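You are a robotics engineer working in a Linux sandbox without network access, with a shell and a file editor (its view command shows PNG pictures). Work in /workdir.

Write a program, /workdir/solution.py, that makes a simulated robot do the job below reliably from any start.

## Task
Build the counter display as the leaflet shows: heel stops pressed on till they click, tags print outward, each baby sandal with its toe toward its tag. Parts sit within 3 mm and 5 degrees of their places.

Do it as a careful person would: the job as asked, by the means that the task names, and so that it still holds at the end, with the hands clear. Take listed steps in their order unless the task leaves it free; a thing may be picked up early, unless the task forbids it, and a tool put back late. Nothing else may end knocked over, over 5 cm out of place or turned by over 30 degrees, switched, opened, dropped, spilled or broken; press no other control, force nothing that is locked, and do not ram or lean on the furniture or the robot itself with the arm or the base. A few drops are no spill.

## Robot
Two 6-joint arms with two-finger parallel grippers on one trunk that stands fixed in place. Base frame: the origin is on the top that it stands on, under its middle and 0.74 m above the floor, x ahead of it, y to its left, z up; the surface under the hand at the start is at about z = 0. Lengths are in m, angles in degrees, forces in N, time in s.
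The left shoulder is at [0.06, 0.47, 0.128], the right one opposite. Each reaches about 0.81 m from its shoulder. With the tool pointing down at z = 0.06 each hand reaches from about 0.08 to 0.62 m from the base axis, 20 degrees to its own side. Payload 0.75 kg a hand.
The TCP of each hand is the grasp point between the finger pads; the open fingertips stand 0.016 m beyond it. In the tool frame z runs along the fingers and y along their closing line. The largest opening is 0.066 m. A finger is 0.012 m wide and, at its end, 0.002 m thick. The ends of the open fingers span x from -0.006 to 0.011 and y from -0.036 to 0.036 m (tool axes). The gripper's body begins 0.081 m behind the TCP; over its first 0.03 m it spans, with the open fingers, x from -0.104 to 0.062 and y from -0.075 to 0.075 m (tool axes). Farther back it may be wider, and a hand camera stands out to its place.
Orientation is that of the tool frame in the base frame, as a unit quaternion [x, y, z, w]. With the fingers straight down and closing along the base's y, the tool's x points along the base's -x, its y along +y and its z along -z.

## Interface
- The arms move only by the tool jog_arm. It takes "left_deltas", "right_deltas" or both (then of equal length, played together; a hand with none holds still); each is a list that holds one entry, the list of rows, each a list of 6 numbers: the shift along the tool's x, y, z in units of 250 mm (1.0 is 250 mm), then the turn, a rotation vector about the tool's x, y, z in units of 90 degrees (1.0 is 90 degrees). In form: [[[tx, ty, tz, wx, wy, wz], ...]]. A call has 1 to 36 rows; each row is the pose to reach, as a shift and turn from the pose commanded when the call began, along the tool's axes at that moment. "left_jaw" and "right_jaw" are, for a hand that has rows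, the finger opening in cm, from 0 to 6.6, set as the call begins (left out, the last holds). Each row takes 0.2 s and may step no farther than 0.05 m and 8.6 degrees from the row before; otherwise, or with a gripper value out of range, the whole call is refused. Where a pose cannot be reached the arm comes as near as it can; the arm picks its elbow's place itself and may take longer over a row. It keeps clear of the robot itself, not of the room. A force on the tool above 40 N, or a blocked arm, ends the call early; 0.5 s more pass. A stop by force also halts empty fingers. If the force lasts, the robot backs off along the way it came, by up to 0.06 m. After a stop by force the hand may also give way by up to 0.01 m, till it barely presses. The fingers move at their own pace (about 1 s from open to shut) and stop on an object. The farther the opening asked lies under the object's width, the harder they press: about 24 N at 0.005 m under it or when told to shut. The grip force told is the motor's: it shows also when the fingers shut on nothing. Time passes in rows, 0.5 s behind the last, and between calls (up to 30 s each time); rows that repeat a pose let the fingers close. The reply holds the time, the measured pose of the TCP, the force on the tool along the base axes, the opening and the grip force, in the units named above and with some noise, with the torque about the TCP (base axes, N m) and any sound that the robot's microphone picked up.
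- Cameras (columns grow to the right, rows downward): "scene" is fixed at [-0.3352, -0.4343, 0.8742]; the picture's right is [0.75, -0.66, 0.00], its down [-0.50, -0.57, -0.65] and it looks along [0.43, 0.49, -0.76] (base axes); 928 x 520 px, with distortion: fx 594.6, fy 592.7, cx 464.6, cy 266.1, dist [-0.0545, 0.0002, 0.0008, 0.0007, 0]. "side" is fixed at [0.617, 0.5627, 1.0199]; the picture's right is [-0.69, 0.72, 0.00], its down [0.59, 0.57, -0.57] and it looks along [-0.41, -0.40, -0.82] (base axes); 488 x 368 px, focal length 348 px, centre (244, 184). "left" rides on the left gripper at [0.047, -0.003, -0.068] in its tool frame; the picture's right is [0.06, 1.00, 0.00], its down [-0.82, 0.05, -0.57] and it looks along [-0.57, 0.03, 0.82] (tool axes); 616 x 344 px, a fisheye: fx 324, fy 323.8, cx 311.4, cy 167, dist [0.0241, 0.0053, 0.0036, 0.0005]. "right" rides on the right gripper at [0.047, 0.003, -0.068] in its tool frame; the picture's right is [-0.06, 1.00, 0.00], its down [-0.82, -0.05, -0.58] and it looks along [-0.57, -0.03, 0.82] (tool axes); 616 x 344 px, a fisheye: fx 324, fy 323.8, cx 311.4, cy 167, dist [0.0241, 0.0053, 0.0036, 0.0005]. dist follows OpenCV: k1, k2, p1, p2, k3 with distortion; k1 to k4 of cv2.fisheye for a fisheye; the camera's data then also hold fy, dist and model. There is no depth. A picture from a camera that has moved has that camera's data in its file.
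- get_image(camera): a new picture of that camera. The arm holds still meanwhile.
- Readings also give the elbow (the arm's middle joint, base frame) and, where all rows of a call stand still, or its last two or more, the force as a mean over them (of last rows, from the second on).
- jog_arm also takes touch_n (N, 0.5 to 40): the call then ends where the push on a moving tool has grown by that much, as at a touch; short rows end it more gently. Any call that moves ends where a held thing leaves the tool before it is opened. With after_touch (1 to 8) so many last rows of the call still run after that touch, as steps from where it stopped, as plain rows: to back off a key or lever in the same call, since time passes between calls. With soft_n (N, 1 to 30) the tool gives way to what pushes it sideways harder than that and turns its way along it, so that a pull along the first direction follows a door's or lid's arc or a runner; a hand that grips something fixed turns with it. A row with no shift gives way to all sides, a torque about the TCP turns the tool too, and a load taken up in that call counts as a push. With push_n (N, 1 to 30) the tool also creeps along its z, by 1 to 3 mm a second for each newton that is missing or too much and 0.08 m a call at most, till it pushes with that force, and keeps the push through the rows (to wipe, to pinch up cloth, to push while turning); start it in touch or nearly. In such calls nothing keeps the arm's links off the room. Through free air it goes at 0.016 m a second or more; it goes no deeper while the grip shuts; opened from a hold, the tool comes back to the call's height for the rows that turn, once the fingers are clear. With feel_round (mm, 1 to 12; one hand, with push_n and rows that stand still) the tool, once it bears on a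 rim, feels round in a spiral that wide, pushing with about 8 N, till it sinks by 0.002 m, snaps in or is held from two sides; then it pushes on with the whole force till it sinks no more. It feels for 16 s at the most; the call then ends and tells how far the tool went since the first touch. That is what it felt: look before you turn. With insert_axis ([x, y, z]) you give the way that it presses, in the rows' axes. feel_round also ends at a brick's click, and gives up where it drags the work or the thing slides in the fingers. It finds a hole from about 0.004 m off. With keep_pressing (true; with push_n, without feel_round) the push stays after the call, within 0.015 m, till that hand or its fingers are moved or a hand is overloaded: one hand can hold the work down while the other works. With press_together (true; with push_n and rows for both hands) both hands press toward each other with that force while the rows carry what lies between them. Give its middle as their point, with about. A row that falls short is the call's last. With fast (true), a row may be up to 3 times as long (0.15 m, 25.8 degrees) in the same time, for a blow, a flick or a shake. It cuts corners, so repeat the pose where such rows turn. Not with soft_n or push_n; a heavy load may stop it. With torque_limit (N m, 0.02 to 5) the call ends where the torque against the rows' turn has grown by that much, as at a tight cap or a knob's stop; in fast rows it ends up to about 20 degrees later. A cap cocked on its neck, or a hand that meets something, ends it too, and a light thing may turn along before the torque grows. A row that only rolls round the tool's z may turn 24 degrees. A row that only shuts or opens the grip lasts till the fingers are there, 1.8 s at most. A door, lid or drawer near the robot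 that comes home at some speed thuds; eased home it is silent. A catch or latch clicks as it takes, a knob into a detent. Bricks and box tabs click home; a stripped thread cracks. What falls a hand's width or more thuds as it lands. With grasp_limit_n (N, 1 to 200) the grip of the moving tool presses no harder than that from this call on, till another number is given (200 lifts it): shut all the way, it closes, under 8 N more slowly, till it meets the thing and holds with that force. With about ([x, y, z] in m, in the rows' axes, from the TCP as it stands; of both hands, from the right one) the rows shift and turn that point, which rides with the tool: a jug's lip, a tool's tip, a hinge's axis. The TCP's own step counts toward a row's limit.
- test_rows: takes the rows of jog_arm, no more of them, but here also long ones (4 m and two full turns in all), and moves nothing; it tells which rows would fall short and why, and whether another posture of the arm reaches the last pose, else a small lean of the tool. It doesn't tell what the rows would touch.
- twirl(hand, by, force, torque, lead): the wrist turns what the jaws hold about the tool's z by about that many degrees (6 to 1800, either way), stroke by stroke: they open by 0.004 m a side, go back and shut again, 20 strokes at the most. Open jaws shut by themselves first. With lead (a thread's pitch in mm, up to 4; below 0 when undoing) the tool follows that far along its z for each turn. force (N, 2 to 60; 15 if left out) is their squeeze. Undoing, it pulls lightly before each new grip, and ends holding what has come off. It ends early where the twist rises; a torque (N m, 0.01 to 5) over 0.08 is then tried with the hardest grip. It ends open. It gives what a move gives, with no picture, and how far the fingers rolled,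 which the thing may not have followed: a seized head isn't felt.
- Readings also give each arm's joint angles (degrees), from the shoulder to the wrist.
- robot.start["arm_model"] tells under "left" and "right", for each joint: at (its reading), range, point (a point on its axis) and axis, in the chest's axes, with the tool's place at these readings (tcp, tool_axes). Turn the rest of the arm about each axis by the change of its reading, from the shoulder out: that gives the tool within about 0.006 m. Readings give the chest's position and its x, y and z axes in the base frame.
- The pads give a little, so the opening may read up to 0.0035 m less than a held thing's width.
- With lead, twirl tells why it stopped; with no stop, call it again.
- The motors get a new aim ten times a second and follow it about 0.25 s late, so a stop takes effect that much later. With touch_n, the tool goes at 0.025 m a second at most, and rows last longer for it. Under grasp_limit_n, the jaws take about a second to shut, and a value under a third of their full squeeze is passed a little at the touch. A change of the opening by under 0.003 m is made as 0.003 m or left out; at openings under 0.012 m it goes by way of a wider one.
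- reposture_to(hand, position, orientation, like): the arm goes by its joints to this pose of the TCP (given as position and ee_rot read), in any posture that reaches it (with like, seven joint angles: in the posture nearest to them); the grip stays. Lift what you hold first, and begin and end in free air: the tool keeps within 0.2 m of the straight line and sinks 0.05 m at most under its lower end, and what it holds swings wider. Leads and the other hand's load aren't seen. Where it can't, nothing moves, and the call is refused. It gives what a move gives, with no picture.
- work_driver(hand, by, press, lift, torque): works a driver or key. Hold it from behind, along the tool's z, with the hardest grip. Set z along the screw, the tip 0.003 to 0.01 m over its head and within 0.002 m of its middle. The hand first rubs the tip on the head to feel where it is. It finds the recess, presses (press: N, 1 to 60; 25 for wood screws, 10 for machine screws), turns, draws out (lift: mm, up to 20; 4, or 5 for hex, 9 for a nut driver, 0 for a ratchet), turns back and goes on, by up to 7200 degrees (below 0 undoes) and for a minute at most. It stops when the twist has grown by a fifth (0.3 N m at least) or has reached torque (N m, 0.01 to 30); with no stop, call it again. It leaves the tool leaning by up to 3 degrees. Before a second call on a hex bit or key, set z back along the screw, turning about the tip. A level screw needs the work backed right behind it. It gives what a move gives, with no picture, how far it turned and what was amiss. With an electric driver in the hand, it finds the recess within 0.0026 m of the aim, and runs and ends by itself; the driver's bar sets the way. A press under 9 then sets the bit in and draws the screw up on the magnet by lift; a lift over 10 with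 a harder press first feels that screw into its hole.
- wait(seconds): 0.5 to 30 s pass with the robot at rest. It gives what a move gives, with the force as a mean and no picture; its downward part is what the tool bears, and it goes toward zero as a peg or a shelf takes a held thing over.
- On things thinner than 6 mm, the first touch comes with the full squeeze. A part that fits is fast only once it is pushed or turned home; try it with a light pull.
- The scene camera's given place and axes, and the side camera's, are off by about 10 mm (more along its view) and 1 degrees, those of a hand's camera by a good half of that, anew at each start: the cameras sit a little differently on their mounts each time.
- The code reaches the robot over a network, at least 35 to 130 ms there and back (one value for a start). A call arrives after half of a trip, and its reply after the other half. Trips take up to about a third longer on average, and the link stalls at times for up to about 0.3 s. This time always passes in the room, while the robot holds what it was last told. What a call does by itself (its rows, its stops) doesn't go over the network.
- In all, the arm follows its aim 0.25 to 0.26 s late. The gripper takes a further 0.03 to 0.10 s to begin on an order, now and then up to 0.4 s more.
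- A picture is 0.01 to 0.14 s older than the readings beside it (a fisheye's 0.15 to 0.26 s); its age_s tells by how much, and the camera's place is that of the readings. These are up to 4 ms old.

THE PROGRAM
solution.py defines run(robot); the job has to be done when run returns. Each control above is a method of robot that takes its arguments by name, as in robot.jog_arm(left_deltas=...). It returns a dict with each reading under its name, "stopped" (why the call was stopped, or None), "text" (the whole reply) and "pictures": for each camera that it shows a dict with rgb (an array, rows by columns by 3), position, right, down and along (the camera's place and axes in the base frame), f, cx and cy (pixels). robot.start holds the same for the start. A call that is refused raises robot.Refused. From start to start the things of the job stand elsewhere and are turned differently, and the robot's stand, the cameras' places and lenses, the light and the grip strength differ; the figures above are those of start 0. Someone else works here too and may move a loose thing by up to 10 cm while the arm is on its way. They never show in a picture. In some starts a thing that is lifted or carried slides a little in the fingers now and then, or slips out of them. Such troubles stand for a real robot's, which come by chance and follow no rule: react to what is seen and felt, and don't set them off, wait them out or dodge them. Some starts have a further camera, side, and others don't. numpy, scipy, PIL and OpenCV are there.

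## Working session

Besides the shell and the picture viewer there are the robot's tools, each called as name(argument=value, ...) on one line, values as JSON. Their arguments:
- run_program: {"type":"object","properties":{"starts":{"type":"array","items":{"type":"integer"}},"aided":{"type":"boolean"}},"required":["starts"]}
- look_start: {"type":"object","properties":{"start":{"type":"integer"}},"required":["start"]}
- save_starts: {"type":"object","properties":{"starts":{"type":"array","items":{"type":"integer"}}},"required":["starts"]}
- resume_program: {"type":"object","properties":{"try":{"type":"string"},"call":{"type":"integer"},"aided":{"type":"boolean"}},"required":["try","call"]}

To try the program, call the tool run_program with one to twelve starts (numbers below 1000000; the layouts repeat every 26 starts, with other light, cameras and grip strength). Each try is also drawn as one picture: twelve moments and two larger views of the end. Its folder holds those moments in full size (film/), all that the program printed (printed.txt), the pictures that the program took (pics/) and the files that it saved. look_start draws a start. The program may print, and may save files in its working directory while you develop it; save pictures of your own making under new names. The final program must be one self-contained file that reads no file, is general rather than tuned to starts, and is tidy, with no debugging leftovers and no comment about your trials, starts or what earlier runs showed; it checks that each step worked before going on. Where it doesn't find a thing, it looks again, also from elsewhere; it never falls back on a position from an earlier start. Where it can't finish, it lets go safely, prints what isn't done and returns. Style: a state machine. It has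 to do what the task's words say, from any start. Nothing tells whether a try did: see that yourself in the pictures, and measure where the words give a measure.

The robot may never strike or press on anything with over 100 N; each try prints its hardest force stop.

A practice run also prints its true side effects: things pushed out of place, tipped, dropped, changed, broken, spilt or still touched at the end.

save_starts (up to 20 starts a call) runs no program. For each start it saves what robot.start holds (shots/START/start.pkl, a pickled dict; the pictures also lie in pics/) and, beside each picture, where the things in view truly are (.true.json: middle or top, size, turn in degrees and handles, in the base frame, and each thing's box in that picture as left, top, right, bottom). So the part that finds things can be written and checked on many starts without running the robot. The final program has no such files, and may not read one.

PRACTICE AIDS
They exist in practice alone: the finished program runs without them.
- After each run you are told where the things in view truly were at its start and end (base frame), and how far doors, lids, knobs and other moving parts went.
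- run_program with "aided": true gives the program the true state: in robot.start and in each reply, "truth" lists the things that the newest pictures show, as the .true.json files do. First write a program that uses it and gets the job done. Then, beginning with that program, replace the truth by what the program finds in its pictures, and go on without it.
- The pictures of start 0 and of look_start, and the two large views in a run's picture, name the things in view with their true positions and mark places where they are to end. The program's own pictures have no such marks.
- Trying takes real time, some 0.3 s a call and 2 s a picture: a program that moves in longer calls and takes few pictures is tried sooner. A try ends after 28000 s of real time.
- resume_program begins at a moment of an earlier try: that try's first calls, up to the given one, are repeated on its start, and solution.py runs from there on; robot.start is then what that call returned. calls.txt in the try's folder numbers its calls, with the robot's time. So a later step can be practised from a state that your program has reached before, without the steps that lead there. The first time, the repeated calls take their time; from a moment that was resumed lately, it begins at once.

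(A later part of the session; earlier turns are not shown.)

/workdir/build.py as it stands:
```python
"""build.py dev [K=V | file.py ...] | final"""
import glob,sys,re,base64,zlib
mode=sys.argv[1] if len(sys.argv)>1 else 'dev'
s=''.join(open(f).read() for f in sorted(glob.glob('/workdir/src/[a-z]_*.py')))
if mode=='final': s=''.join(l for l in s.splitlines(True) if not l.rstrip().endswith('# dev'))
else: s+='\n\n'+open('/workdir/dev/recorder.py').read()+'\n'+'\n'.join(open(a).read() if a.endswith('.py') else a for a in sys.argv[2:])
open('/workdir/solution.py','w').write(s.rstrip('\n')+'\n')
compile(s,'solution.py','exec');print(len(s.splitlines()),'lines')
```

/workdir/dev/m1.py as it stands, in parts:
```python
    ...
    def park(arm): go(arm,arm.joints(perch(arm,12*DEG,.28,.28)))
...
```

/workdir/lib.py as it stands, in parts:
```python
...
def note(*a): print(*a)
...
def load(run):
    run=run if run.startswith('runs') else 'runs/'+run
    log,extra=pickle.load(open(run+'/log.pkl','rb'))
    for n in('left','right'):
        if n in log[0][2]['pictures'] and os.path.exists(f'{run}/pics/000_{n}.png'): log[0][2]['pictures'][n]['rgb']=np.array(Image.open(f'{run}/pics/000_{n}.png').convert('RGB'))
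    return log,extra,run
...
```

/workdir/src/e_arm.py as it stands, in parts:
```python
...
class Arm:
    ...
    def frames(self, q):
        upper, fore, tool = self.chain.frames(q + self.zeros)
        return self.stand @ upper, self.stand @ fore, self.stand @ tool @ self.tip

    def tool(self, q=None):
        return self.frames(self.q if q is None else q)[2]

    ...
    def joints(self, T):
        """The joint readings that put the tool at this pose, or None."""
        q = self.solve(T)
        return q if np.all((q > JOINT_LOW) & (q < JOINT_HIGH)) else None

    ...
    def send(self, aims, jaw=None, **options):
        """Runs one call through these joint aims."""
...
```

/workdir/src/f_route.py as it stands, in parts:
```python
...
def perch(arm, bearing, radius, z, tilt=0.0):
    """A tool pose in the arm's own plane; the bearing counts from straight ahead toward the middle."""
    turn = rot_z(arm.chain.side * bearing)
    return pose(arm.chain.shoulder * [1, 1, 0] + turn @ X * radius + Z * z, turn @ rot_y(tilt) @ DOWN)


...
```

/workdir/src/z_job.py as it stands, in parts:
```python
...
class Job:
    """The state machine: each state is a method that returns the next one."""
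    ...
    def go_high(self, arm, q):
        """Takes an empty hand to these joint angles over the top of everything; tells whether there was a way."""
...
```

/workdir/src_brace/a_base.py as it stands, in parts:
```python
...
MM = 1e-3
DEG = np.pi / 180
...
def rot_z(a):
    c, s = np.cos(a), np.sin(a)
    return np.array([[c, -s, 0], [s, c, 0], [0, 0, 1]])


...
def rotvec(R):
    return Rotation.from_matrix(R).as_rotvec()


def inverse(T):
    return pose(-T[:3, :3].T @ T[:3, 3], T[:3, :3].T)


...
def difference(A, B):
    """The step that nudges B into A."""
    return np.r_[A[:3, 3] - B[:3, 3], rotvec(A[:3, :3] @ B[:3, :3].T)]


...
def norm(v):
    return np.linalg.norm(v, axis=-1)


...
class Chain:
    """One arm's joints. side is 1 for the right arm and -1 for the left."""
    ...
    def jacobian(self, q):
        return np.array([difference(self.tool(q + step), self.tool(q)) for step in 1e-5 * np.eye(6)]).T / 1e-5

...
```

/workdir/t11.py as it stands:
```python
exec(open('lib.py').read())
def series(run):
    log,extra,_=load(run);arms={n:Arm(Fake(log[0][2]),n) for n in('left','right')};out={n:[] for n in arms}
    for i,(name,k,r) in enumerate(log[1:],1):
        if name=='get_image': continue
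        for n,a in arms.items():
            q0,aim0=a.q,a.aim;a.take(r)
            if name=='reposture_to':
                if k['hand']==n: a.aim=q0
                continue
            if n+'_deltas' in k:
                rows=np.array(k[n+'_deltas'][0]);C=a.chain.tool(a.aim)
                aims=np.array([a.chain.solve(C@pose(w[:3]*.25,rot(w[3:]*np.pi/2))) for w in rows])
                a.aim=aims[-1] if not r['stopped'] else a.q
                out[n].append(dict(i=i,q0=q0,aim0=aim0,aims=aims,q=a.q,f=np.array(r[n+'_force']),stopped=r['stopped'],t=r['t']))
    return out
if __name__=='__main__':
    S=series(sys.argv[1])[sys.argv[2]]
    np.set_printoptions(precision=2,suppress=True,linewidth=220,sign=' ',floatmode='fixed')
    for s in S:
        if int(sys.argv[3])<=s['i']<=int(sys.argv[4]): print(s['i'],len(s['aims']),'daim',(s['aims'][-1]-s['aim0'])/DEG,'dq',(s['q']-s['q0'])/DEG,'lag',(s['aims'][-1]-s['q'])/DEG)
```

```bash
cd /workdir; cat > t12.py <<'EOF'
__name__='x';exec(open('t11.py').read())
run,n=sys.argv[1:3];S=series(run)[n];log=load(run)[0];ch=Chain(1 if n=='right' else -1)
np.set_printoptions(precision=2,suppress=True,linewidth=220,sign=' ',floatmode='fixed')
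for s in S:
    if int(sys.argv[3])<=s['i']<=int(sys.argv[4]):
        r=log[s['i']][2];tau=-ch.jacobian(s['q']).T@np.r_[r[n+'_force'],r[n+'_torque']]
        d=difference(ch.tool(s['aims'][-1]),ch.tool(s['q']));R=rot_z(-ch.side*s['q'][0])
        print(s['i'],'q3 %.0f'%(s['q'][2]/DEG),'lag',(s['aims'][-1]-s['q'])/DEG,'tau',tau,'x',R@d[:3]/MM,R@d[3:]/DEG)
print(log[int(sys.argv[4])-1][2]['text'])
EOF
python3 t12.py 016_start21 right 323 350;python3 t12.py 016_start21 left 186 222
```

```text
324 q3 39 lag [-0.12 -2.34  1.59  0.44 -0.96  0.46] tau [-0.79  1.13  3.50 -0.12  3.32  0.01] x [-1.08  0.19 16.21] [ 0.57 -1.74 -0.47]
325 q3 41 lag [ 0.13 -2.18  1.37  0.19 -0.89  0.11] tau [-0.00  0.57  3.10  0.05  3.05  0.03] x [-0.82  2.08 15.88] [ 0.22 -1.71  0.11]
326 q3 40 lag [ 0.19 -2.12  1.48  0.09 -1.00 -0.18] tau [-0.08  0.22  1.66 -0.08  1.72 -0.03] x [-0.84  2.41 14.72] [ 0.03 -1.63  0.44]
327 q3 41 lag [ 0.07 -0.14  0.79  0.50 -0.39 -0.18] tau [-0.33  0.73  0.17 -0.14 -0.22  0.01] x [-1.15  2.48 -3.20] [ 0.44  0.28  0.29]
328 q3 41 lag [ 0.09  0.11  0.42  0.30 -0.10 -0.17] tau [ 0.58  2.03  1.50  0.20  0.45 -0.00] x [-1.10  2.04 -3.79] [ 0.25  0.44  0.26]
330 q3 34 lag [-0.00 -1.24  1.37  0.49 -1.00  0.00] tau [-0.11 -1.73 -2.24 -0.03 -1.65  0.03] x [-0.40  1.71  5.83] [ 0.48 -0.87  0.13]
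332 q3 23 lag [-0.25 -1.41  2.95  0.66 -1.78  0.01] tau [ 0.27 -1.67 -2.26  0.09 -2.11 -0.00] x [-0.83 -0.39 -0.98] [ 0.63 -0.24 -0.04]
333 q3 32 lag [-0.18 -2.76  2.73  0.49 -1.78  0.05] tau [-0.04  1.52  3.30  0.05  3.23  0.03] x [-0.75 -0.21 14.72] [ 0.49 -1.81 -0.09]
334 q3 32 lag [ 0.01 -2.09  0.66  0.25 -0.46 -0.11] tau [-0.28 -0.79  1.10 -0.13  1.90 -0.03] x [  0.27   1.00  18.99] [ 0.21 -1.88  0.17]
335 q3 31 lag [ 0.10 -2.05  0.92  0.37 -0.53  0.16] tau [ 0.06 -1.59 -0.80 -0.09  0.06 -0.01] x [-0.41  2.33 17.07] [ 0.41 -1.67  0.03]
336 q3 32 lag [ 0.06 -1.76  0.44  0.69 -0.26  0.10] tau [-0.19  0.99  3.15  0.02  3.36  0.02] x [  0.01   2.99  16.43] [ 0.70 -1.58  0.07]
337 q3 29 lag [ 0.04 -1.55  3.07  0.49 -1.83  0.08] tau [ 0.42 -1.06 -2.37  0.14 -2.42 -0.01] x [-1.65  2.14 -0.32] [ 0.49 -0.32  0.12]
338 q3 32 lag [ 0.10 -0.11  0.58  0.58 -0.31  0.09] tau [ 0.11  1.13  1.02  0.04  0.51  0.02] x [-0.53  3.07 -2.18] [ 0.60  0.15  0.08]
339 q3 31 lag [ 0.09 -0.52  1.20  0.51 -0.71  0.08] tau [-0.17  1.48  0.59  0.04 -0.28  0.02] x [-0.77  2.72 -1.12] [ 0.52 -0.03  0.09]
341 q3 31 lag [ 0.13 -1.66  1.65  0.44 -1.05  0.09] tau [ 0.05 -0.46 -0.05  0.07  0.25  0.05] x [-0.28  2.94  8.85] [ 0.46 -1.07  0.14]
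342 q3 32 lag [ 0.01 -1.61  1.14  0.63 -0.74 -0.02] tau [-0.38  1.34  2.73 -0.13  2.61 -0.00] x [  0.10   2.35  11.00] [ 0.62 -1.21  0.13]
343 q3 22 lag [-0.00  0.42 -0.72  0.54  0.19 -0.23] tau [ 0.21 -0.67 -1.63  0.09 -1.97 -0.02] x [ 0.92  1.85 -0.57] [ 0.47 -0.09  0.34]
345 q3 59 lag [ 0.12 -1.74  0.61  0.52 -0.51 -0.24] tau [-0.30  0.17  3.01 -0.02  2.45 -0.08] x [-0.28  3.00 14.91] [ 0.42 -1.60  0.37]
347 q3 60 lag [ 0.07 -1.60  0.57  0.59 -0.75 -0.10] tau [-0.58  0.24  2.66 -0.06  2.10 -0.00] x [  0.38   2.67  13.93] [ 0.56 -1.75  0.21]
348 q3 62 lag [ 0.01 -1.57  0.31  0.48 -0.27 -0.06] tau [-0.08 -1.26  1.03 -0.01  1.35 -0.03] x [  0.00   1.59  14.81] [ 0.45 -1.52  0.04]
349 q3 62 lag [-0.05 -1.51 -0.39  0.41  0.17 -0.03] tau [ 0.27 -2.23 -1.16  0.02 -0.01  0.02] x [  1.19   0.54  18.17] [ 0.39 -1.72 -0.11]
350 q3 62 lag [-0.07 -0.16  0.20  0.70 -0.36 -0.22] tau [-0.02  0.87  0.90 -0.02  0.31 -0.02] x [ 0.32  1.38  0.52] [ 0.61 -0.28  0.08]
t: 565.3
left_position: [0.3305, 0.4047, 0.2786]
left_ee_rot: [0.106, 0.993, -0.055, 0.004]
left_force: [1.1, -0.2, -0.4]
left_mean force: [0.98, 0.05, -0.2]
left_torque: [0.01, 0.01, -0.01]
left_gripper_width: 0.0659
left_finger_force: 0.1
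left_joint angles: [9.1, -15.3, 0.0, 96.9, 6.3, 97.7, -2.2]
left_elbow: [0.0379, 0.4731, 0.433]
right_position: [0.3147, 0.0819, 0.1075]
right_ee_rot: [-0.677, 0.7, 0.023, 0.226]
right_force: [0.8, 0.5, -4.0]
right_mean force: [0.6, 0.84, -3.61]
right_torque: [0.16, -0.1, 0.04]
right_gripper_width: 0.0659
right_finger_force: 0.0
right_joint angles: [67.8, 36.6, 0.0, 62.3, -9.4, 56.3, -16.9]
right_elbow: [0.1459, -0.2602, 0.333]
right joints allow a turn about the tool's z of: [190.0, -150.0]
chest position: [0.0001, -0.0001, 0.128]
chest axes: [[1.0, 0.0, 0.0], [0.0, 1.0, 0.0], [0.0, 0.0, 1.0]]
186 q3 63 lag [-0.13  0.59 -0.84  0.19 -0.03 -0.02] tau [-0.39 -0.71 -2.24 -0.06 -1.64 -0.01] x [ 3.23  0.91 -0.35] [-0.18 -0.28  0.13]
188 q3 63 lag [-0.22  0.62 -0.15  0.43 -0.00  0.00] tau [ 0.42  0.50  0.17  0.20 -0.11  0.05] x [ 0.74  1.13 -5.59] [-0.43  0.47  0.26]
189 q3 65 lag [-0.05 -0.48 -0.16  0.38  0.16  0.27] tau [ 0.08  0.83  2.75  0.07  1.79  0.07] x [ 0.07 -0.49  5.98] [-0.51 -0.47  0.33]
190 q3 65 lag [ 0.06 -0.46 -0.23  0.09  0.32  0.22] tau [ 0.06 -0.11  1.39 -0.04  1.23 -0.02] x [-0.17 -0.90  5.95] [-0.20 -0.36  0.13]
191 q3 65 lag [ 0.04 -0.43 -0.60  0.28 -0.21  0.00] tau [-0.07 -1.69 -1.73 -0.04 -0.88 -0.01] x [ 2.73 -1.20  9.16] [-0.27 -1.23  0.00]
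192 q3 65 lag [-0.04 -0.41 -0.12  0.66 -0.16 -0.33] tau [ 0.27  0.14  0.96 -0.02  0.63 -0.05] x [ 0.86 -1.38  5.60] [-0.48 -0.70 -0.15]
193 q3 65 lag [-0.25 -0.41 -0.21  0.41  0.14 -0.55] tau [ 0.08 -0.01  1.37  0.05  1.03  0.02] x [ 0.31  1.58  5.60] [-0.12 -0.49 -0.16]
194 q3 65 lag [-0.23 -0.38 -0.66  0.33 -0.05 -0.06] tau [ 0.47 -1.85 -1.30  0.09 -0.46 -0.03] x [ 2.54  1.55  8.76] [-0.29 -1.09  0.22]
195 q3 65 lag [-0.19 -0.40 -0.59  0.34  0.38  0.13] tau [-0.54 -0.28  1.57 -0.19  1.24 -0.03] x [ 0.97  1.13  7.78] [-0.41 -0.61  0.34]
196 q3 65 lag [-0.16 -0.36 -0.21  0.35  0.17 -0.18] tau [ 0.04 -0.17  0.56 -0.03  0.59 -0.01] x [ 0.25  0.75  5.05] [-0.25 -0.41  0.04]
197 q3 65 lag [-0.18  1.27 -0.32  0.28  0.37 -0.19] tau [ 0.32  2.97  0.01  0.10 -0.97  0.01] x [  0.01   1.09 -11.99] [-0.19  1.32  0.04]
198 q3 65 lag [-0.11  0.67 -0.32  0.18  0.38 -0.09] tau [-0.11  1.28  0.26 -0.01 -0.30  0.01] x [-0.06  0.67 -5.64] [-0.14  0.73  0.05]
199 q3 67 lag [-0.04 -0.38  0.48  0.37 -0.34 -0.14] tau [ 0.27  2.92  3.84  0.00  1.80 -0.03] x [-0.82 -0.54  1.39] [-0.29 -0.24 -0.00]
200 q3 67 lag [-0.03 -0.39 -0.18  0.44 -0.10 -0.14] tau [-0.34 -0.50  0.40 -0.13  0.44 -0.02] x [ 1.08 -0.78  5.65] [-0.36 -0.67 -0.00]
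201 q3 67 lag [-0.04 -0.36 -0.19  0.44 -0.09 -0.14] tau [ 0.15 -0.40  0.32 -0.01  0.30  0.00] x [ 1.09 -0.75  5.39] [-0.36 -0.64  0.00]
202 q3 54 lag [-0.22 -1.24 -0.16  0.32 -0.33 -0.30] tau [ 0.21 -2.79 -1.64  0.18 -0.22  0.06] x [  0.04   1.35  15.09] [-0.16 -1.75 -0.05]
204 q3 121 lag [ 0.08  0.27 -0.55 -0.59  0.14  0.57] tau [ 0.23  0.02  2.19  0.06  1.24 -0.00] x [ 2.26  1.26  1.56] [ 0.41 -0.12  0.29]
206 q3 122 lag [ 0.10  1.18 -0.49 -0.44  0.25  0.24] tau [ 0.43  0.94  1.05  0.17  0.09  0.01] x [ 1.97  0.71 -4.09] [ 0.35  0.95 -0.01]
207 q3 123 lag [ 0.07  1.20 -0.58 -0.63  0.32  0.37] tau [ 0.02  0.80  0.86  0.06  0.03  0.02] x [ 2.06  1.37 -3.79] [ 0.49  0.95  0.05]
208 q3 129 lag [ 0.24  0.41  0.03 -1.26  0.37  1.20] tau [-0.17  1.01  1.14 -0.15  0.14 -0.05] x [-1.77  1.70 -2.89] [ 0.77  0.83  0.27]
209 q3 130 lag [ 0.23 -0.53  0.11 -0.91  0.19  0.82] tau [ 0.09 -0.14  1.62 -0.04  0.90 -0.03] x [-0.93  0.87  2.17] [ 0.56 -0.22  0.08]
210 q3 130 lag [ 0.27 -0.52  0.10 -0.94  0.18  0.91] tau [ 0.03 -0.03  1.76  0.05  0.95  0.03] x [-0.84  0.70  2.18] [ 0.56 -0.23  0.11]
211 q3 121 lag [ 0.22 -0.27 -1.19 -0.25  0.77  0.14] tau [-0.09 -1.40 -1.40  0.03 -0.02  0.05] x [ 2.84 -0.52  7.93] [ 0.20 -0.69 -0.17]
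213 q3 68 lag [-0.07  0.93 -1.12 -0.10  0.37 -0.00] tau [-0.40 -0.96 -2.77 -0.13 -1.79 -0.01] x [ 3.70  0.91 -1.43] [ 0.10  0.17  0.07]
214 q3 53 lag [-0.21  0.53  0.22  0.39 -0.18  0.05] tau [-0.27  1.23  0.91 -0.09  0.17  0.02] x [ 0.13  0.78 -6.48] [-0.40  0.57  0.24]
216 q3 56 lag [-0.27 -0.52  0.47  0.41 -0.24 -0.02] tau [ 0.28 -0.15  0.56  0.08  0.60 -0.02] x [-0.95  1.38  2.53] [-0.40 -0.29  0.26]
217 q3 58 lag [-0.20 -1.42  0.53  0.35 -0.21  0.12] tau [-0.11 -0.54  2.65  0.01  2.57 -0.01] x [-1.30  0.82 11.22] [-0.39 -1.11  0.33]
218 q3 58 lag [-0.05 -1.57  0.60  0.51 -0.27  0.02] tau [-0.07  0.26  3.01 -0.07  2.55  0.02] x [-1.45 -1.13 12.30] [-0.51 -1.24  0.09]
219 q3 59 lag [-0.14 -1.64  0.58  0.83 -0.31 -0.41] tau [ 0.21 -0.85  1.77  0.11  2.09  0.01] x [-1.28 -1.28 13.24] [-0.70 -1.38 -0.21]
220 q3 59 lag [-0.16  0.30 -0.02  0.88  0.18 -0.50] tau [ 0.11  1.07  1.37  0.08  0.66  0.02] x [-0.53 -1.22 -3.06] [-0.74  0.46 -0.25]
221 q3 59 lag [-0.17  0.78  0.01  0.88  0.10 -0.50] tau [ 0.15  1.36 -0.43  0.03 -1.02  0.00] x [-0.44 -1.18 -7.93] [-0.74  0.88 -0.24]
222 q3 59 lag [-0.06  0.45 -0.01  0.46 -0.00 -0.43] tau [-0.03  0.20 -0.78  0.08 -0.79 -0.00] x [-0.06 -0.84 -4.44] [-0.34  0.44 -0.31]
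t: 379.1
left_position: [0.2203, -0.0829, 0.1256]
left_ee_rot: [0.481, 0.865, -0.096, 0.102]
left_force: [-1.4, 5.8, 2.4]
left_mean force: [-1.49, 5.32, 2.72]
left_torque: [0.0, 0.02, -0.01]
left_gripper_width: 0.0244
left_finger_force: 33.2
left_joint angles: [74.0, 35.1, 0.0, 59.1, -0.4, 69.8, 15.9]
left_elbow: [0.1209, 0.2579, 0.339]
right_position: [0.3284, -0.4143, 0.2791]
right_ee_rot: [-0.07, 0.997, 0.018, -0.011]
right_force: [-0.2, -0.4, -0.5]
right_mean force: [0.27, -0.27, -0.05]
right_torque: [-0.01, -0.02, -0.02]
right_gripper_width: 0.0395
right_finger_force: 0.1
right_joint angles: [10.1, -14.7, 0.0, 96.0, 2.2, 99.8, 2.4]
right_elbow: [0.042, -0.473, 0.4331]
left joints allow a turn about the tool's z of: [190.0, -160.0]
chest position: [0.0001, -0.0001, 0.128]
chest axes: [[1.0, 0.0, 0.0], [0.0, 1.0, 0.0], [0.0, 0.0, 1.0]]
```

```bash
cd /workdir; cat > t13.py <<'EOF'
__name__='x';exec(open('t11.py').read())
np.set_printoptions(precision=3,suppress=True,linewidth=220)
def peaks(x,y,lo,hi,label):
    """periodicity of y (small differences) in x"""
    f=np.linspace(1/hi,1/lo,40000);P=np.array([abs(np.mean(y*np.exp(2j*np.pi*k*x))) for k in f])/np.std(y if np.std(y)>0 else [0,2])*np.sqrt(len(x))
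    k=np.argmax(P);print(label,'n',len(x),'period %.4f'%(1/f[k]),'z %.1f'%P[k])
for run,n in(('016_start21','left'),('016_start0','left'),('012_start21','right')):
    S=[s for s in series(run)[n] if not s['stopped'] and abs(s['aims'][-1]-s['aim0']).max()>1e-6 and len(s['aims'])>2 and np.allclose(s['aims'][-1],s['aims'][-3])]
    A=np.array([s['aims'][-1] for s in S])/DEG;Q=np.array([s['q'] for s in S])/DEG
    from scipy.ndimage import median_filter
    L=A-Q;L=np.clip(L-median_filter(L,(9,1)),-.6,.6)
    for j in range(6):
        peaks(Q[:,j],np.ones(len(Q)),.08,1.5,f'{run} q{j+1}');peaks(A[:,j],L[:,j],.08,1.5,f'{run} lag{j+1} vs aim')
EOF
python3 t13.py
```

```text
016_start21 q1 n 165 period 1.1602 z 5.8
016_start21 lag1 vs aim n 165 period 0.1214 z 3.3
016_start21 q2 n 165 period 0.7893 z 4.1
016_start21 lag2 vs aim n 165 period 0.1267 z 2.8
016_start21 q3 n 165 period 0.1000 z 4.1
016_start21 lag3 vs aim n 165 period 0.3058 z 3.3
016_start21 q4 n 165 period 0.0999 z 6.6
016_start21 lag4 vs aim n 165 period 1.0871 z 3.1
016_start21 q5 n 165 period 0.1000 z 7.0
016_start21 lag5 vs aim n 165 period 0.0825 z 3.1
016_start21 q6 n 165 period 0.1000 z 9.3
016_start21 lag6 vs aim n 165 period 0.4064 z 3.4
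016_start0 q1 n 239 period 1.1121 z 5.2
016_start0 lag1 vs aim n 239 period 0.1209 z 2.8
016_start0 q2 n 239 period 0.1000 z 4.1
016_start0 lag2 vs aim n 239 period 0.1991 z 2.7
016_start0 q3 n 239 period 0.1000 z 5.1
016_start0 lag3 vs aim n 239 period 0.1633 z 2.7
016_start0 q4 n 239 period 0.1000 z 8.6
016_start0 lag4 vs aim n 239 period 0.2234 z 2.7
016_start0 q5 n 239 period 0.1000 z 7.8
016_start0 lag5 vs aim n 239 period 0.6167 z 3.5
016_start0 q6 n 239 period 0.1000 z 10.8
016_start0 lag6 vs aim n 239 period 0.4559 z 3.7
012_start21 q1 n 186 period 1.0165 z 4.0
012_start21 lag1 vs aim n 186 period 0.0876 z 3.1
012_start21 q2 n 186 period 0.1000 z 3.8
012_start21 lag2 vs aim n 186 period 0.1494 z 3.0
012_start21 q3 n 186 period 0.1000 z 5.5
012_start21 lag3 vs aim n 186 period 0.1308 z 3.1
012_start21 q4 n 186 period 0.1000 z 7.0
012_start21 lag4 vs aim n 186 period 0.1907 z 2.6
012_start21 q5 n 186 period 0.1000 z 5.7
012_start21 lag5 vs aim n 186 period 0.1041 z 3.1
012_start21 q6 n 186 period 0.1000 z 9.6
012_start21 lag6 vs aim n 186 period 0.2872 z 3.0
```

```bash
cd /workdir; cat > t14.py <<'EOF'
__name__='x';exec(open('t11.py').read())
from scipy.ndimage import median_filter
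np.set_printoptions(precision=2,suppress=True,linewidth=220)
def peaks(x,y,lo,hi,label):
    y=y-y.mean();f=np.linspace(1/hi,1/lo,20000);P=abs(np.exp(2j*np.pi*f[:,None]*x)@y)/len(x)/np.std(y)*np.sqrt(len(x))
    k=np.argmax(P);print(label,'period %.4f'%(1/f[k]),'z %.1f'%P[k],end=' | ')
D=[];C=[];R=[];LL=[];DA=[]
for run,n in(('016_start21','left'),('016_start0','left'),('012_start21','right'),('012_start21','left'),('012_start12','right'),('012_start12','left')):
    ch=Chain(1 if n=='right' else -1)
    S=[s for s in series(run)[n] if not s['stopped'] and abs(s['aims'][-1]-s['aim0']).max()>1e-6 and len(s['aims'])>2 and np.allclose(s['aims'][-1],s['aims'][-3])]
    for s in S:
        A=ch.tool(s['aims'][-1]);B=ch.tool(s['aim0']);T=inverse(B)@A
        D.append(difference(A,ch.tool(s['q'])));C.append(np.r_[A[:3,3]/MM,Rotation.from_matrix(A[:3,:3]).as_quat(canonical=True)]);R.append(np.r_[T[:3,3]/MM,rotvec(T[:3,:3])/DEG])
        d=D[-1];R[-1]=np.r_[R[-1],d[:3]@A[:3,:3]/MM,d[3:]@A[:3,:3]/DEG]
    L=np.array([s['aims'][-1]-s['q'] for s in S])/DEG;LL+=list(L-median_filter(L,(7,1)));DA+=[(s['aims'][-1]-s['aim0'])/DEG for s in S]
D,C,R,LL,DA=map(np.array,(D,C,R,LL,DA))
for j in range(3): peaks(C[:,j],np.clip(D[:,j]/MM,-3,3),.4,8,f'pos{j}')
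print()
for j in range(6): peaks(R[:,j],np.clip(R[:,6+j]-median_filter(R[:,6+j],7),-(3,.6)[j>2],(3,.6)[j>2]),(.4,.1)[j>2],(8,2)[j>2],f'row{j}')
print();print(np.corrcoef(np.clip(LL,-.7,.7).T))
for j in range(6):
    print('joint',j+1,[ '%.2f±%.2f'%(LL[m,j].mean(),LL[m,j].std()) if m.sum()>3 else '' for a,b in zip((-99,-5,-1.5,-.7,-.3,-.1,.1,.3,.7,1.5,5),(-5,-1.5,-.7,-.3,-.1,.1,.3,.7,1.5,5,99)) for m in [(DA[:,j]>a)&(DA[:,j]<=b)]])
EOF
python3 t14.py
```

```text
pos0 period 6.2164 z 3.3 | pos1 period 6.5654 z 3.4 | pos2 period 0.5874 z 3.2 | 
row0 period 7.9547 z 4.1 | row1 period 7.8802 z 5.7 | row2 period 1.3201 z 2.6 | row3 period 1.9518 z 6.6 | row4 period 1.9572 z 7.0 | row5 period 1.6997 z 7.5 | 
[[ 1.   -0.02  0.03 -0.49  0.03  0.48]
 [-0.02  1.    0.05  0.07 -0.04  0.04]
 [ 0.03  0.05  1.    0.06 -0.62  0.13]
 [-0.49  0.07  0.06  1.   -0.09 -0.48]
 [ 0.03 -0.04 -0.62 -0.09  1.    0.01]
 [ 0.48  0.04  0.13 -0.48  0.01  1.  ]]
joint 1 ['0.08±0.32', '-0.12±0.23', '-0.23±0.16', '-0.18±0.15', '-0.08±0.10', '0.01±0.08', '0.11±0.12', '0.21±0.15', '0.41±0.47', '-0.23±0.38', '-0.04±0.26']
joint 2 ['-0.55±0.48', '-0.87±0.64', '-0.53±0.50', '-0.44±0.52', '-0.29±0.47', '-0.06±0.32', '0.34±0.41', '0.28±0.45', '0.23±0.39', '0.35±0.48', '0.27±0.47']
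joint 3 ['-0.45±0.49', '-0.55±0.46', '0.00±0.39', '-0.17±0.32', '-0.13±0.29', '-0.06±0.24', '0.15±0.25', '0.15±0.24', '0.11±0.24', '0.20±0.35', '0.11±0.34']
joint 4 ['0.04±0.42', '-0.32±0.53', '-0.14±0.28', '-0.14±0.18', '-0.07±0.24', '0.01±0.17', '0.07±0.19', '0.11±0.23', '0.09±0.25', '0.06±0.29', '0.08±0.55']
joint 5 ['-0.10±0.30', '-0.11±0.24', '-0.06±0.25', '-0.16±0.26', '0.01±0.14', '0.12±0.20', '-0.13±0.15', '0.12±0.32', '0.08±0.16', '0.19±0.23', '0.21±0.32']
joint 6 ['-0.11±0.42', '-0.27±0.33', '-0.19±0.29', '-0.16±0.24', '-0.05±0.22', '0.01±0.18', '0.09±0.19', '0.13±0.23', '0.17±0.24', '0.03±0.31', '0.07±0.31']
```

```bash
cd /workdir; ls runs old; cat dev/m1.py | head -50; ls runs/016_start21/cp; cat > dev/x3.py <<'EOF'
def choose(self):
    np.set_printoptions(precision=2, suppress=True, linewidth=220,sign=' ',floatmode='fixed')
    arm=self.arms[1];self.park(self.arms[0])
    q=arm.joints(perch(arm,60*DEG,.56,.2,-15*DEG));self.go_high(arm,q);note(q/DEG);E=np.eye(6)*DEG
    def go(label,aims,**k):
        arm.send(list(aims),**k);d=difference(arm.chain.tool(arm.aim),arm.chain.tool(arm.q));R=rot_z(-arm.q[0])
        note(label,'aim',(arm.aim-q)/DEG,'q',(arm.q-q)/DEG,'x',R@d[:3]/MM,R@d[3:]/DEG)
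    for k in range(2): go('still',[q]*5)
    for k in range(4):
        go('j2+',[q+2*E[1]]*4);go('j2-',[q]*4)
    for k in range(1,9): go('j6',[q+.1*k*E[5]]*3)
    for k in range(1,9): go('j5',[q+.1*k*E[4]]*3)
    for k in range(1,9): go('j1',[q+.05*k*E[0]]*3)
    for k in range(3):
        go('j6 big',[q+5*E[5]]*3);go('j6 back',[q]*3)
    for k in range(3):
        go('j2 ramp',[q+s*E[1] for s in np.linspace(0,2,10)]+[q+2*E[1]]*2);go('j2 ramp-',[q+s*E[1] for s in np.linspace(2,0,10)]+[q]*2)
    raise KeyboardInterrupt
Job.choose=choose
EOF
python3 build.py dev "RESUME=('016_start21',70)" dev/x3.py; head -3 runs/016_start21/notes.txt
```

```text
old:
an1.py
an2.py
ba1.py
cam0.py
cover.py
e1.py
e2.py
e3.py
exarm.py
fing.pkl
fing.py
kin.py
lay.py
st1.py

runs:
002_start1
004_start0
005_start0
005_start26
006_start3
007_start3
008_start3
009_start0
009_start1
010_start12
010_start14
010_start2
010_start21
010_start4
010_start9
011_start30
011_start56
012_start12
012_start21
013_start21
014_start21
015_start21
016_start0
016_start21
def main(robot):
    arms=[Arm(robot,n) for n in('left','right')]
    cal=Calibration(arms);room=Room();views=[];REC.extra['views']=shots=[]
    def others(arm): return [s for a in arms if a is not arm for s in link_solids(a.frames(a.q))]
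    def router(arm): return Router(arm,Space([PARTS_ZONE]+room.solids()+TRUNK+others(arm)),arm.opening)
    def go(arm,q):
        t=_time.process_time();p=router(arm).route(arm.aim,q)
        if p is None: print('no route',q/DEG,router(arm).gap(q));return False
        try: arm.follow(p)
        except Trouble as e: print(e,arm.reply['text'][:100]);return False
        return True
    def look(arm,tag):
        v=arm.look();views.append(v);shots.append((len(REC.log)-1,arm.name,v.q,tag))
        v.robot_shape=TRUNK+others(arm)+link_solids(arm.frames(arm.q))[:2]
        REC.extra.setdefault('shapes',[]).append([tuple(s) for s in v.robot_shape])
        if sum(s.arm is arm and not s.of_plate for s in cal.sightings)<3 and not cal.see_fingers(v): print('no fingers')
        ok=cal.see_plate(v,Space(v.robot_shape))
        if not ok and tag!='survey' and tag!='leaflet': print('no plate',tag,arm.name)
        if tag=='survey': room.add(v)
        return v,ok
    def park(arm): go(arm,arm.joints(perch(arm,12*DEG,.28,.28)))
    park(arms[1])
    for arm in arms:
        for o in((62,.36,.3,0),(64,.48,.28,-10),(45,.36,.3,0),(75,.4,.3,0)):
            q=arm.joints(perch(arm,o[0]*DEG,o[1],o[2],o[3]*DEG))
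            if q is not None and go(arm,q):
                v,ok=look(arm,'over')
                if ok: break
        for q in in_order(arm.aim,cal.best_viewpoints(v,router(arm),5)):
            if go(arm,q): look(arm,'cal')
        for w in views:
            if w.arm is arm: w.refresh();room.add(w)
        room.find_leaflet(cal.plate)
        qs=lookouts(v);spots=room.wanted(cal.plate)[0]
        for _ in range(10):
            spots,worth=room.wanted(cal.plate);r=router(arm);worth=worth*(spots[:,1]*arm.chain.side<.05 if arm is arms[0] else 1)
            sp=Space(TRUNK+room.solids()[3:]*(room.leaflet is not None));k=worth>0
            gains=[(shown(v,q,spots[k],sp)@worth[k]/(1+.3*abs(q-arm.aim).max()) if r.gap(q)>.03 else 0) for q in qs]
            if max(gains)<6: break
            q=qs.pop(int(np.argmax(gains)))
            if go(arm,q): look(arm,'survey')
        sc=room.find_leaflet(cal.plate)
        if room.leaflet is not None and arm is arms[1]:
            for dx,z,tilt,yaw in((-.13,.1,-25,30),(-.15,.15,-15,30),(-.17,.16,-20,40),(-.18,.19,-10,40)):
                T=room.leaflet@pose((dx,-.16,z),rot_z(yaw*DEG)@rot_y(tilt*DEG)@DOWN);q=arm.joints(T)
                if q is not None and router(arm).gap(q)>.012 and go(arm,q): look(arm,'leaflet');break
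        park(arm)
    c=np.array([(lambda m:m@s.information@m)(cal.terms(s)[0]) for s in cal.sightings if s.of_plate])
    print('plate',show(cal.plate),'walls %.3f %.3f %.3f'%(room.back,room.left,room.right),'leaflet %.2f'%sc,room.leaflet is not None and show(room.leaflet))
    print('n',len(views),'retakes',sum(l[0]=='get_image' for l in REC.log)-len(views),'chi',np.round(c).astype(int),'cpu %.0f'%_time.process_time())
101.pkl
122.pkl
152.pkl
176.pkl
203.pkl
227.pkl
251.pkl
271.pkl
290.pkl
311.pkl
344.pkl
359.pkl
72.pkl
2265 lines
72 t146 stock missing [] plate (256.3 2.2 -0.1 | 0.0 -0.0 0.3) 34
72 t146 MOVE short post (432.2 31.3 0.2 | -0.0 -0.0 -2.8) -> short post in the left column left tilt 15 15 open 40 cost 0.0 0.0
75 t168   confirm v34 41/41 [ 0.8  0.3  0.  -0.  -0.  -0. ]
```

```bash
cd /workdir; python3 build.py dev "RESUME=('016_start21',72)" dev/x3.py; sed -n 70,76p runs/016_start21/calls.txt | cut -c1-150
```

```text
2265 lines
70 143.6 s get_image
71 146.3 s jog_arm
72 146.4 s get_image
73 164.4 s jog_arm
74 168.0 s jog_arm
75 168.0 s get_image
76 169.2 s jog_arm
```

resume_program(try="016_start21", call=72)

```text
start 21: the program ran to its end; ended at 218 s after 47 calls; force stops 0; side effects: none; picture: runs/017_start21/film.png
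truly, at the start (base frame, m): short post middle [0.431, 0.028, 0.024], turned 37.0 degrees; short post middle [0.298, -0.296, 0.024], turned -95.0 degrees; display shelf middle [0.271, 0.195, 0.009], turned -94.0 degrees; article tag middle [0.34, -0.239, 0.017], turned -171.0 degrees; baby sandal middle [0.495, -0.425, 0.028], turned 162.0 degrees; medium post middle [0.443, 0.346, 0.042], turned 138.0 degrees; medium post middle [0.525, 0.328, 0.042], turned 136.0 degrees; display shelf middle [0.206, 0.306, 0.009], turned -89.0 degrees; article tag middle [0.317, -0.466, 0.017], turned 151.0 degrees; baby sandal middle [0.189, -0.331, 0.024], turned -104.0 degrees; tall post middle [0.336, 0.301, 0.059], turned -56.0 degrees; tall post middle [0.446, 0.234, 0.059], turned -124.0 degrees; display shelf middle [0.315, 0.483, 0.009], turned -126.0 degrees; article tag middle [0.425, -0.305, 0.017], turned -160.0 degrees; baby sandal middle [0.211, -0.212, 0.027], turned -66.0 degrees; heel stop middle [0.352, -0.341, 0.011], turned 135.0 degrees
truly, at the end (base frame, m): short post middle [0.431, 0.028, 0.024], turned 37.0 degrees; short post middle [0.298, -0.296, 0.024], turned -95.0 degrees; display shelf middle [0.271, 0.195, 0.009], turned -94.0 degrees; article tag middle [0.34, -0.239, 0.017], turned -171.0 degrees; baby sandal middle [0.495, -0.425, 0.028], turned 162.0 degrees; medium post middle [0.443, 0.346, 0.042], turned 138.0 degrees; medium post middle [0.525, 0.328, 0.042], turned 136.0 degrees; display shelf middle [0.206, 0.306, 0.009], turned -89.0 degrees; article tag middle [0.317, -0.466, 0.017], turned 151.0 degrees; baby sandal middle [0.189, -0.331, 0.024], turned -104.0 degrees; tall post middle [0.336, 0.301, 0.059], turned -56.0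 degrees; tall post middle [0.446, 0.234, 0.059], turned -124.0 degrees; display shelf middle [0.315, 0.483, 0.009], turned -126.0 degrees; article tag middle [0.425, -0.305, 0.017], turned -160.0 degrees; baby sandal middle [0.211, -0.212, 0.027], turned -66.0 degrees; heel stop middle [0.352, -0.341, 0.011], turned 135.0 degrees
```

```bash
cd /workdir; cut -d' ' -f3- runs/017_start21/notes.txt
```

```text
[ 58.96  31.68  50.25   1.78  84.12   3.11]
still aim [ 0.00  0.00  0.00  0.00  0.00  0.00] q [ 0.29 -0.40  0.43 -0.25  0.37  0.22] x [ 2.90 -1.96 -0.96] [ 0.19 -0.40 -0.05]
still aim [ 0.00  0.00  0.00  0.00  0.00  0.00] q [ 0.28 -0.36  0.35 -0.24  0.35  0.22] x [ 2.59 -1.91 -1.06] [ 0.19 -0.35 -0.05]
j2+ aim [ 0.00  2.00  0.00  0.00  0.00  0.00] q [ 0.24  1.60  0.23 -0.39  0.18  0.22] x [ 1.65 -0.93 -2.41] [ 0.34 -0.00  0.02]
j2- aim [ 0.00  0.00  0.00  0.00  0.00  0.00] q [ 0.22  1.59 -0.18 -0.36  0.45  0.22] x [-0.75 -0.84 14.71] [ 0.31 -1.87  0.04]
j2+ aim [ 0.00  2.00  0.00  0.00  0.00  0.00] q [ 0.21  1.67  0.12 -0.39  0.07  0.22] x [ 0.90 -0.71 -2.39] [ 0.34  0.13  0.04]
j2- aim [ 0.00  0.00  0.00  0.00  0.00  0.00] q [ 0.16  1.60  0.07 -0.28  0.11  0.21] x [-1.22 -0.56 16.03] [ 0.23 -1.79  0.07]
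j2+ aim [ 0.00  2.00  0.00  0.00  0.00  0.00] q [ 0.19  1.78  0.11 -0.46  0.17  0.22] x [ 1.13 -0.28 -1.28] [ 0.42 -0.07  0.06]
j2- aim [ 0.00  0.00  0.00  0.00  0.00  0.00] q [ 0.15  1.76 -0.49 -0.37  0.63  0.21] x [-1.17 -0.15 14.61] [ 0.32 -1.91  0.08]
j2+ aim [ 0.00  2.00  0.00  0.00  0.00  0.00] q [ 0.19  2.03 -0.23 -0.47  0.30  0.22] x [ 0.33 -0.25 -0.85] [ 0.42 -0.10  0.06]
j2- aim [ 0.00  0.00  0.00  0.00  0.00  0.00] q [ 0.19  1.93 -0.88 -0.45  0.63  0.20] x [-2.40 -0.27 13.97] [ 0.40 -1.69  0.05]
j6 aim [ 0.00  0.00  0.00  0.00  0.00  0.10] q [ 0.19  1.91 -0.89 -0.45  0.64  0.20] x [-2.40 -0.27 13.70] [ 0.42 -1.66 -0.05]
j6 aim [ 0.00  0.00  0.00  0.00  0.00  0.20] q [ 0.19  1.88 -0.88 -0.45  0.61  0.20] x [-2.46 -0.29 13.46] [ 0.45 -1.61 -0.14]
j6 aim [ 0.00  0.00  0.00  0.00  0.00  0.30] q [ 0.19  1.76 -0.84 -0.45  0.67  0.21] x [-2.03 -0.29 12.57] [ 0.47 -1.58 -0.24]
j6 aim [ 0.00  0.00  0.00  0.00  0.00  0.40] q [ 0.17  1.73 -0.82 -0.37  0.61  0.50] x [-2.12 -0.40 12.39] [ 0.34 -1.53 -0.04]
j6 aim [ 0.00  0.00  0.00  0.00  0.00  0.50] q [ 0.17  1.68 -0.68 -0.37  0.57  0.50] x [-1.83 -0.38 12.65] [ 0.36 -1.57 -0.14]
j6 aim [ 0.00  0.00  0.00  0.00  0.00  0.60] q [ 0.17  1.63 -0.65 -0.37  0.57  0.50] x [-1.71 -0.34 12.39] [ 0.39 -1.55 -0.23]
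j6 aim [ 0.00  0.00  0.00  0.00  0.00  0.70] q [ 0.17  1.61 -0.65 -0.37  0.59  0.50] x [-1.62 -0.37 12.21] [ 0.41 -1.54 -0.33]
j6 aim [ 0.00  0.00  0.00  0.00  0.00  0.80] q [ 0.14  1.59 -0.68 -0.35  0.57  0.60] x [-1.73 -0.16 11.84] [ 0.40 -1.48 -0.31]
j5 aim [ 0.00  0.00  0.00  0.00  0.10  0.00] q [ 0.13  1.52 -0.58 -0.51  0.54  0.27] x [-1.85  0.50 11.61] [ 0.44 -1.38  0.19]
j5 aim [ 0.00  0.00  0.00  0.00  0.20  0.00] q [ 0.13  1.49 -0.56 -0.51  0.48  0.27] x [-2.28  0.50 11.37] [ 0.44 -1.23  0.20]
j5 aim [ 0.00  0.00  0.00  0.00  0.30  0.00] q [ 0.14  1.47 -0.53 -0.58  0.48  0.28] x [-2.54  0.65 11.21] [ 0.51 -1.12  0.20]
j5 aim [ 0.00  0.00  0.00  0.00  0.40  0.00] q [ 0.13  1.41 -0.49 -0.58  0.54  0.28] x [-2.50  0.72 10.88] [ 0.51 -1.07  0.21]
j5 aim [ 0.00  0.00  0.00  0.00  0.50  0.00] q [ 0.14  1.39 -0.49 -0.58  0.55  0.28] x [-2.75  0.69 10.62] [ 0.51 -0.96  0.21]
j5 aim [ 0.00  0.00  0.00  0.00  0.60  0.00] q [ 0.15  1.36 -0.45 -0.57  0.55  0.28] x [-2.97  0.54 10.46] [ 0.51 -0.87  0.20]
j5 aim [ 0.00  0.00  0.00  0.00  0.70  0.00] q [ 0.15  1.32 -0.38 -0.57  0.54  0.28] x [-3.09  0.56 10.41] [ 0.51 -0.79  0.20]
j5 aim [ 0.00  0.00  0.00  0.00  0.80  0.00] q [ 0.14  1.33 -0.66 -0.40  1.28  0.28] x [-1.71  0.05  9.28] [ 0.34 -1.16  0.18]
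j1 aim [ 0.05  0.00  0.00  0.00  0.00  0.00] q [ 0.14  1.23 -0.63 -0.37  0.99  0.28] x [ 0.22  0.38  8.97] [ 0.31 -1.60  0.21]
j1 aim [ 0.10  0.00  0.00  0.00  0.00  0.00] q [ 0.14  1.21 -0.65 -0.37  0.98  0.28] x [ 0.15  0.90  8.62] [ 0.31 -1.55  0.26]
j1 aim [ 0.15  0.00  0.00  0.00  0.00  0.00] q [ 0.14  1.25 -0.94 -0.38  0.98  0.27] x [-0.69  1.43  7.27] [ 0.32 -1.30  0.30]
j1 aim [ 0.20  0.00  0.00  0.00  0.00  0.00] q [ 0.14  1.24 -0.96 -0.38  0.97  0.27] x [-0.77  1.94  7.01] [ 0.32 -1.25  0.35]
j1 aim [ 0.25  0.00  0.00  0.00  0.00  0.00] q [ 0.21  1.21 -0.97 -0.38  0.86  0.21] x [-1.12  1.71  6.60] [ 0.33 -1.10  0.28]
j1 aim [ 0.30  0.00  0.00  0.00  0.00  0.00] q [ 0.21  1.20 -0.97 -0.38  0.86  0.21] x [-1.13  2.20  6.51] [ 0.33 -1.10  0.33]
j1 aim [ 0.35  0.00  0.00  0.00  0.00  0.00] q [ 0.24  1.19 -0.97 -0.38  0.87  0.18] x [-1.09  2.37  6.42] [ 0.34 -1.09  0.31]
j1 aim [ 0.40  0.00  0.00  0.00  0.00  0.00] q [ 0.28  1.15 -0.97 -0.40  0.84  0.19] x [-1.14  2.55  6.08] [ 0.36 -1.03  0.34]
j6 big aim [ 0.00  0.00  0.00  0.00  0.00  5.00] q [ 0.29  1.14 -0.97 -0.39  0.75  4.60] x [-1.39 -1.44  5.81] [ 0.48 -0.91 -0.64]
j6 back aim [ 0.00  0.00  0.00  0.00  0.00  0.00] q [ 0.16  1.14 -0.98 -0.37  0.74  0.37] x [-1.46 -0.27  5.79] [ 0.28 -0.91  0.23]
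j6 big aim [ 0.00  0.00  0.00  0.00  0.00  5.00] q [ 0.15  1.13 -0.97 -0.35  0.75  4.91] x [-1.42 -0.20  5.69] [ 0.37 -0.90 -0.21]
j6 back aim [ 0.00  0.00  0.00  0.00  0.00  0.00] q [ 0.15  1.11 -0.55 -0.37  0.48  0.31] x [-1.15 -0.20  7.91] [ 0.30 -1.06  0.18]
j6 big aim [ 0.00  0.00  0.00  0.00  0.00  5.00] q [ 0.18  1.12 -0.86 -0.46  0.77  4.71] x [-1.03 -0.12  6.30] [ 0.53 -1.02 -0.41]
j6 back aim [ 0.00  0.00  0.00  0.00  0.00  0.00] q [ 0.17  1.11 -0.87 -0.38  0.77  0.27] x [-1.03 -0.32  6.14] [ 0.31 -1.02  0.13]
j2 ramp aim [ 0.00  2.00  0.00  0.00  0.00  0.00] q [ 0.19  1.75 -0.34 -0.48  0.27  0.29] x [ 0.23 -0.13 -4.19] [ 0.42  0.31  0.14]
j2 ramp- aim [ 0.00  0.00  0.00  0.00  0.00  0.00] q [ 0.13  1.51 -0.46 -0.39  0.18  0.30] x [-2.38  0.07 12.01] [ 0.32 -1.23  0.21]
j2 ramp aim [ 0.00  2.00  0.00  0.00  0.00  0.00] q [ 0.17  1.91 -0.34 -0.46  0.29  0.29] x [ 0.12 -0.07 -2.64] [ 0.40  0.13  0.15]
j2 ramp- aim [ 0.00  0.00  0.00  0.00  0.00  0.00] q [ 0.14  1.82 -0.57 -0.40  0.45  0.28] x [-2.07 -0.01 14.58] [ 0.33 -1.71  0.17]
j2 ramp aim [ 0.00  2.00  0.00  0.00  0.00  0.00] q [ 0.16  2.09 -0.46 -0.47  0.39  0.28] x [-0.06  0.04 -1.52] [ 0.41 -0.03  0.15]
j2 ramp- aim [ 0.00  0.00  0.00  0.00  0.00  0.00] q [ 0.14  1.82 -0.88 -0.47  0.65  0.28] x [-2.26  0.27 12.92] [ 0.40 -1.60  0.18]
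END cpu 1
```

```bash
cd /workdir; cat > t15.py <<'EOF'
__name__='x';exec(open('t11.py').read())
np.set_printoptions(precision=2,suppress=True,linewidth=220,sign=' ',floatmode='fixed')
for run,n in(('016_start21','left'),('016_start21','right'),('016_start0','left'),('016_start0','right'),('012_start21','left'),('012_start21','right'),('012_start12','right'),('012_start12','left')):
    ch=Chain(1 if n=='right' else -1)
    S=[s for s in series(run)[n] if not s['stopped'] and len(s['aims'])>2 and np.allclose(s['aims'][-1],s['aims'][-3]) and abs(s['f'][2])<6]
    print(run,n,len(S))
    for j in range(6):
        X_=[];y=[]
        for s in S:
            seq=np.r_[s['aim0'][j],s['aims'][:,j]];d=np.diff(seq);d=d[abs(d)>1e-7]
            if len(d)==0: continue
            sg=np.sign(d[-1]);k=len(d)
            while k>0 and np.sign(d[k-1])==sg:k-=1
            if abs(d[k:].sum())<(2.5 if j==1 else 1.2)*DEG or abs(s['q'][j]-s['q0'][j])<.5*DEG: continue
            u,f,T=ch.frames(s['q']);wr=T[:3,3]-.1*T[:3,2];r=lambda p:norm((p-ch.shoulder)[:2])
            g={1:r(wr)*.7+r(f[:3,3])*.6,2:r(wr)-r(f[:3,3])}.get(j,0)
            X_.append([1,sg]+([g,sg*g] if j in(1,2) else []));y.append((s['aims'][-1][j]-s['q'][j])/DEG)
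        X_,y=np.array(X_),np.array(y);c=np.linalg.lstsq(X_,y,rcond=None)[0];res=y-X_@c
        print('  j%d n%d'%(j+1,len(y)),c,'sd up %.2f down %.2f'%(res[X_[:,1]<0].std(),res[X_[:,1]>0].std()),end='' if j in(0,3,4) else '\n')
EOF
python3 t15.py
```

```text
016_start21 left 175
  j1 n29 [ 0.29 -0.23] sd up 0.33 down 0.36  j2 n45 [ 0.70  0.41 -2.26  0.61] sd up 0.30 down 0.50
  j3 n75 [-0.82  0.52  2.00 -0.44] sd up 0.56 down 0.38
  j4 n19 [-0.29  0.07] sd up 0.84 down 0.76  j5 n94 [ 0.11  0.15] sd up 0.26 down 0.34  j6 n32 [ 0.32 -0.03] sd up 0.42 down 0.56
016_start21 right 83
  j1 n26 [ 0.19 -0.06] sd up 0.30 down 0.51  j2 n34 [ 1.03  0.30 -4.02  1.14] sd up 0.30 down 0.48
  j3 n49 [-3.65  2.17 13.08 -6.17] sd up 1.01 down 0.58
  j4 n13 [ 0.15 -0.01] sd up 0.56 down 0.52  j5 n54 [-0.15  0.19] sd up 0.41 down 0.70  j6 n22 [-0.00  0.02] sd up 0.44 down 0.48
016_start0 left 246
  j1 n46 [ 0.13  0.04] sd up 0.46 down 0.40  j2 n74 [ 0.11  0.24 -1.82  1.22] sd up 0.26 down 0.28
  j3 n129 [-0.80  0.01  2.44  1.41] sd up 0.38 down 0.43
  j4 n21 [-0.02  0.31] sd up 0.44 down 0.27  j5 n155 [-0.05  0.22] sd up 0.32 down 0.22  j6 n40 [ 0.01  0.25] sd up 0.32 down 0.27
016_start0 right 32
  j1 n18 [ 0.20 -0.12] sd up 0.26 down 0.43  j2 n22 [ 0.77  0.25 -2.89  1.07] sd up 0.24 down 0.21
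  j3 n25 [-1.62  1.06  5.49 -2.71] sd up 0.34 down 0.24
  j4 n7 [ 0.23  0.19] sd up 0.56 down 0.05  j5 n26 [-0.04  0.14] sd up 0.23 down 0.31  j6 n15 [ 0.11  0.16] sd up 0.24 down 0.41
012_start21 left 137
  j1 n28 [ 0.30 -0.15] sd up 0.38 down 0.40  j2 n47 [ 0.74  0.18 -2.44  1.38] sd up 0.28 down 0.22
  j3 n72 [-1.56 -0.02  4.68  1.57] sd up 0.44 down 0.45
  j4 n21 [-0.35  0.08] sd up 0.76 down 0.71  j5 n92 [ 0.04  0.17] sd up 0.33 down 0.30  j6 n33 [ 0.36  0.09] sd up 0.43 down 0.54
012_start21 right 179
  j1 n38 [ 0.09  0.03] sd up 0.33 down 0.48  j2 n56 [ 0.76  0.32 -2.97  0.59] sd up 0.28 down 0.32
  j3 n94 [-1.09  0.12  4.01  0.74] sd up 0.63 down 0.42
  j4 n32 [ 0.10  0.04] sd up 0.60 down 0.58  j5 n124 [ 0.05  0.21] sd up 0.36 down 0.43  j6 n54 [-0.09  0.05] sd up 0.47 down 0.48
012_start12 right 32
  j1 n21 [-0.08 -0.02] sd up 0.32 down 0.29  j2 n19 [ 0.64  0.35 -3.42  0.86] sd up 0.19 down 0.19
  j3 n23 [-1.89  0.77  6.95 -1.20] sd up 0.58 down 0.33
  j4 n11 [ 0.36  0.25] sd up 0.41 down 0.45  j5 n24 [-0.19  0.28] sd up 0.47 down 0.22  j6 n13 [ 0.01  0.06] sd up 0.52 down 0.15
012_start12 left 82
  j1 n24 [-0.21  0.01] sd up 0.13 down 0.29  j2 n30 [ 0.62 -0.05 -3.70  2.06] sd up 0.27 down 0.21
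  j3 n52 [-0.14 -0.13  0.82  1.84] sd up 0.31 down 0.27
  j4 n15 [ 0.71  0.13] sd up 0.36 down 0.20  j5 n55 [-0.14  0.19] sd up 0.22 down 0.33  j6 n27 [-0.13  0.12] sd up 0.29 down 0.23
```

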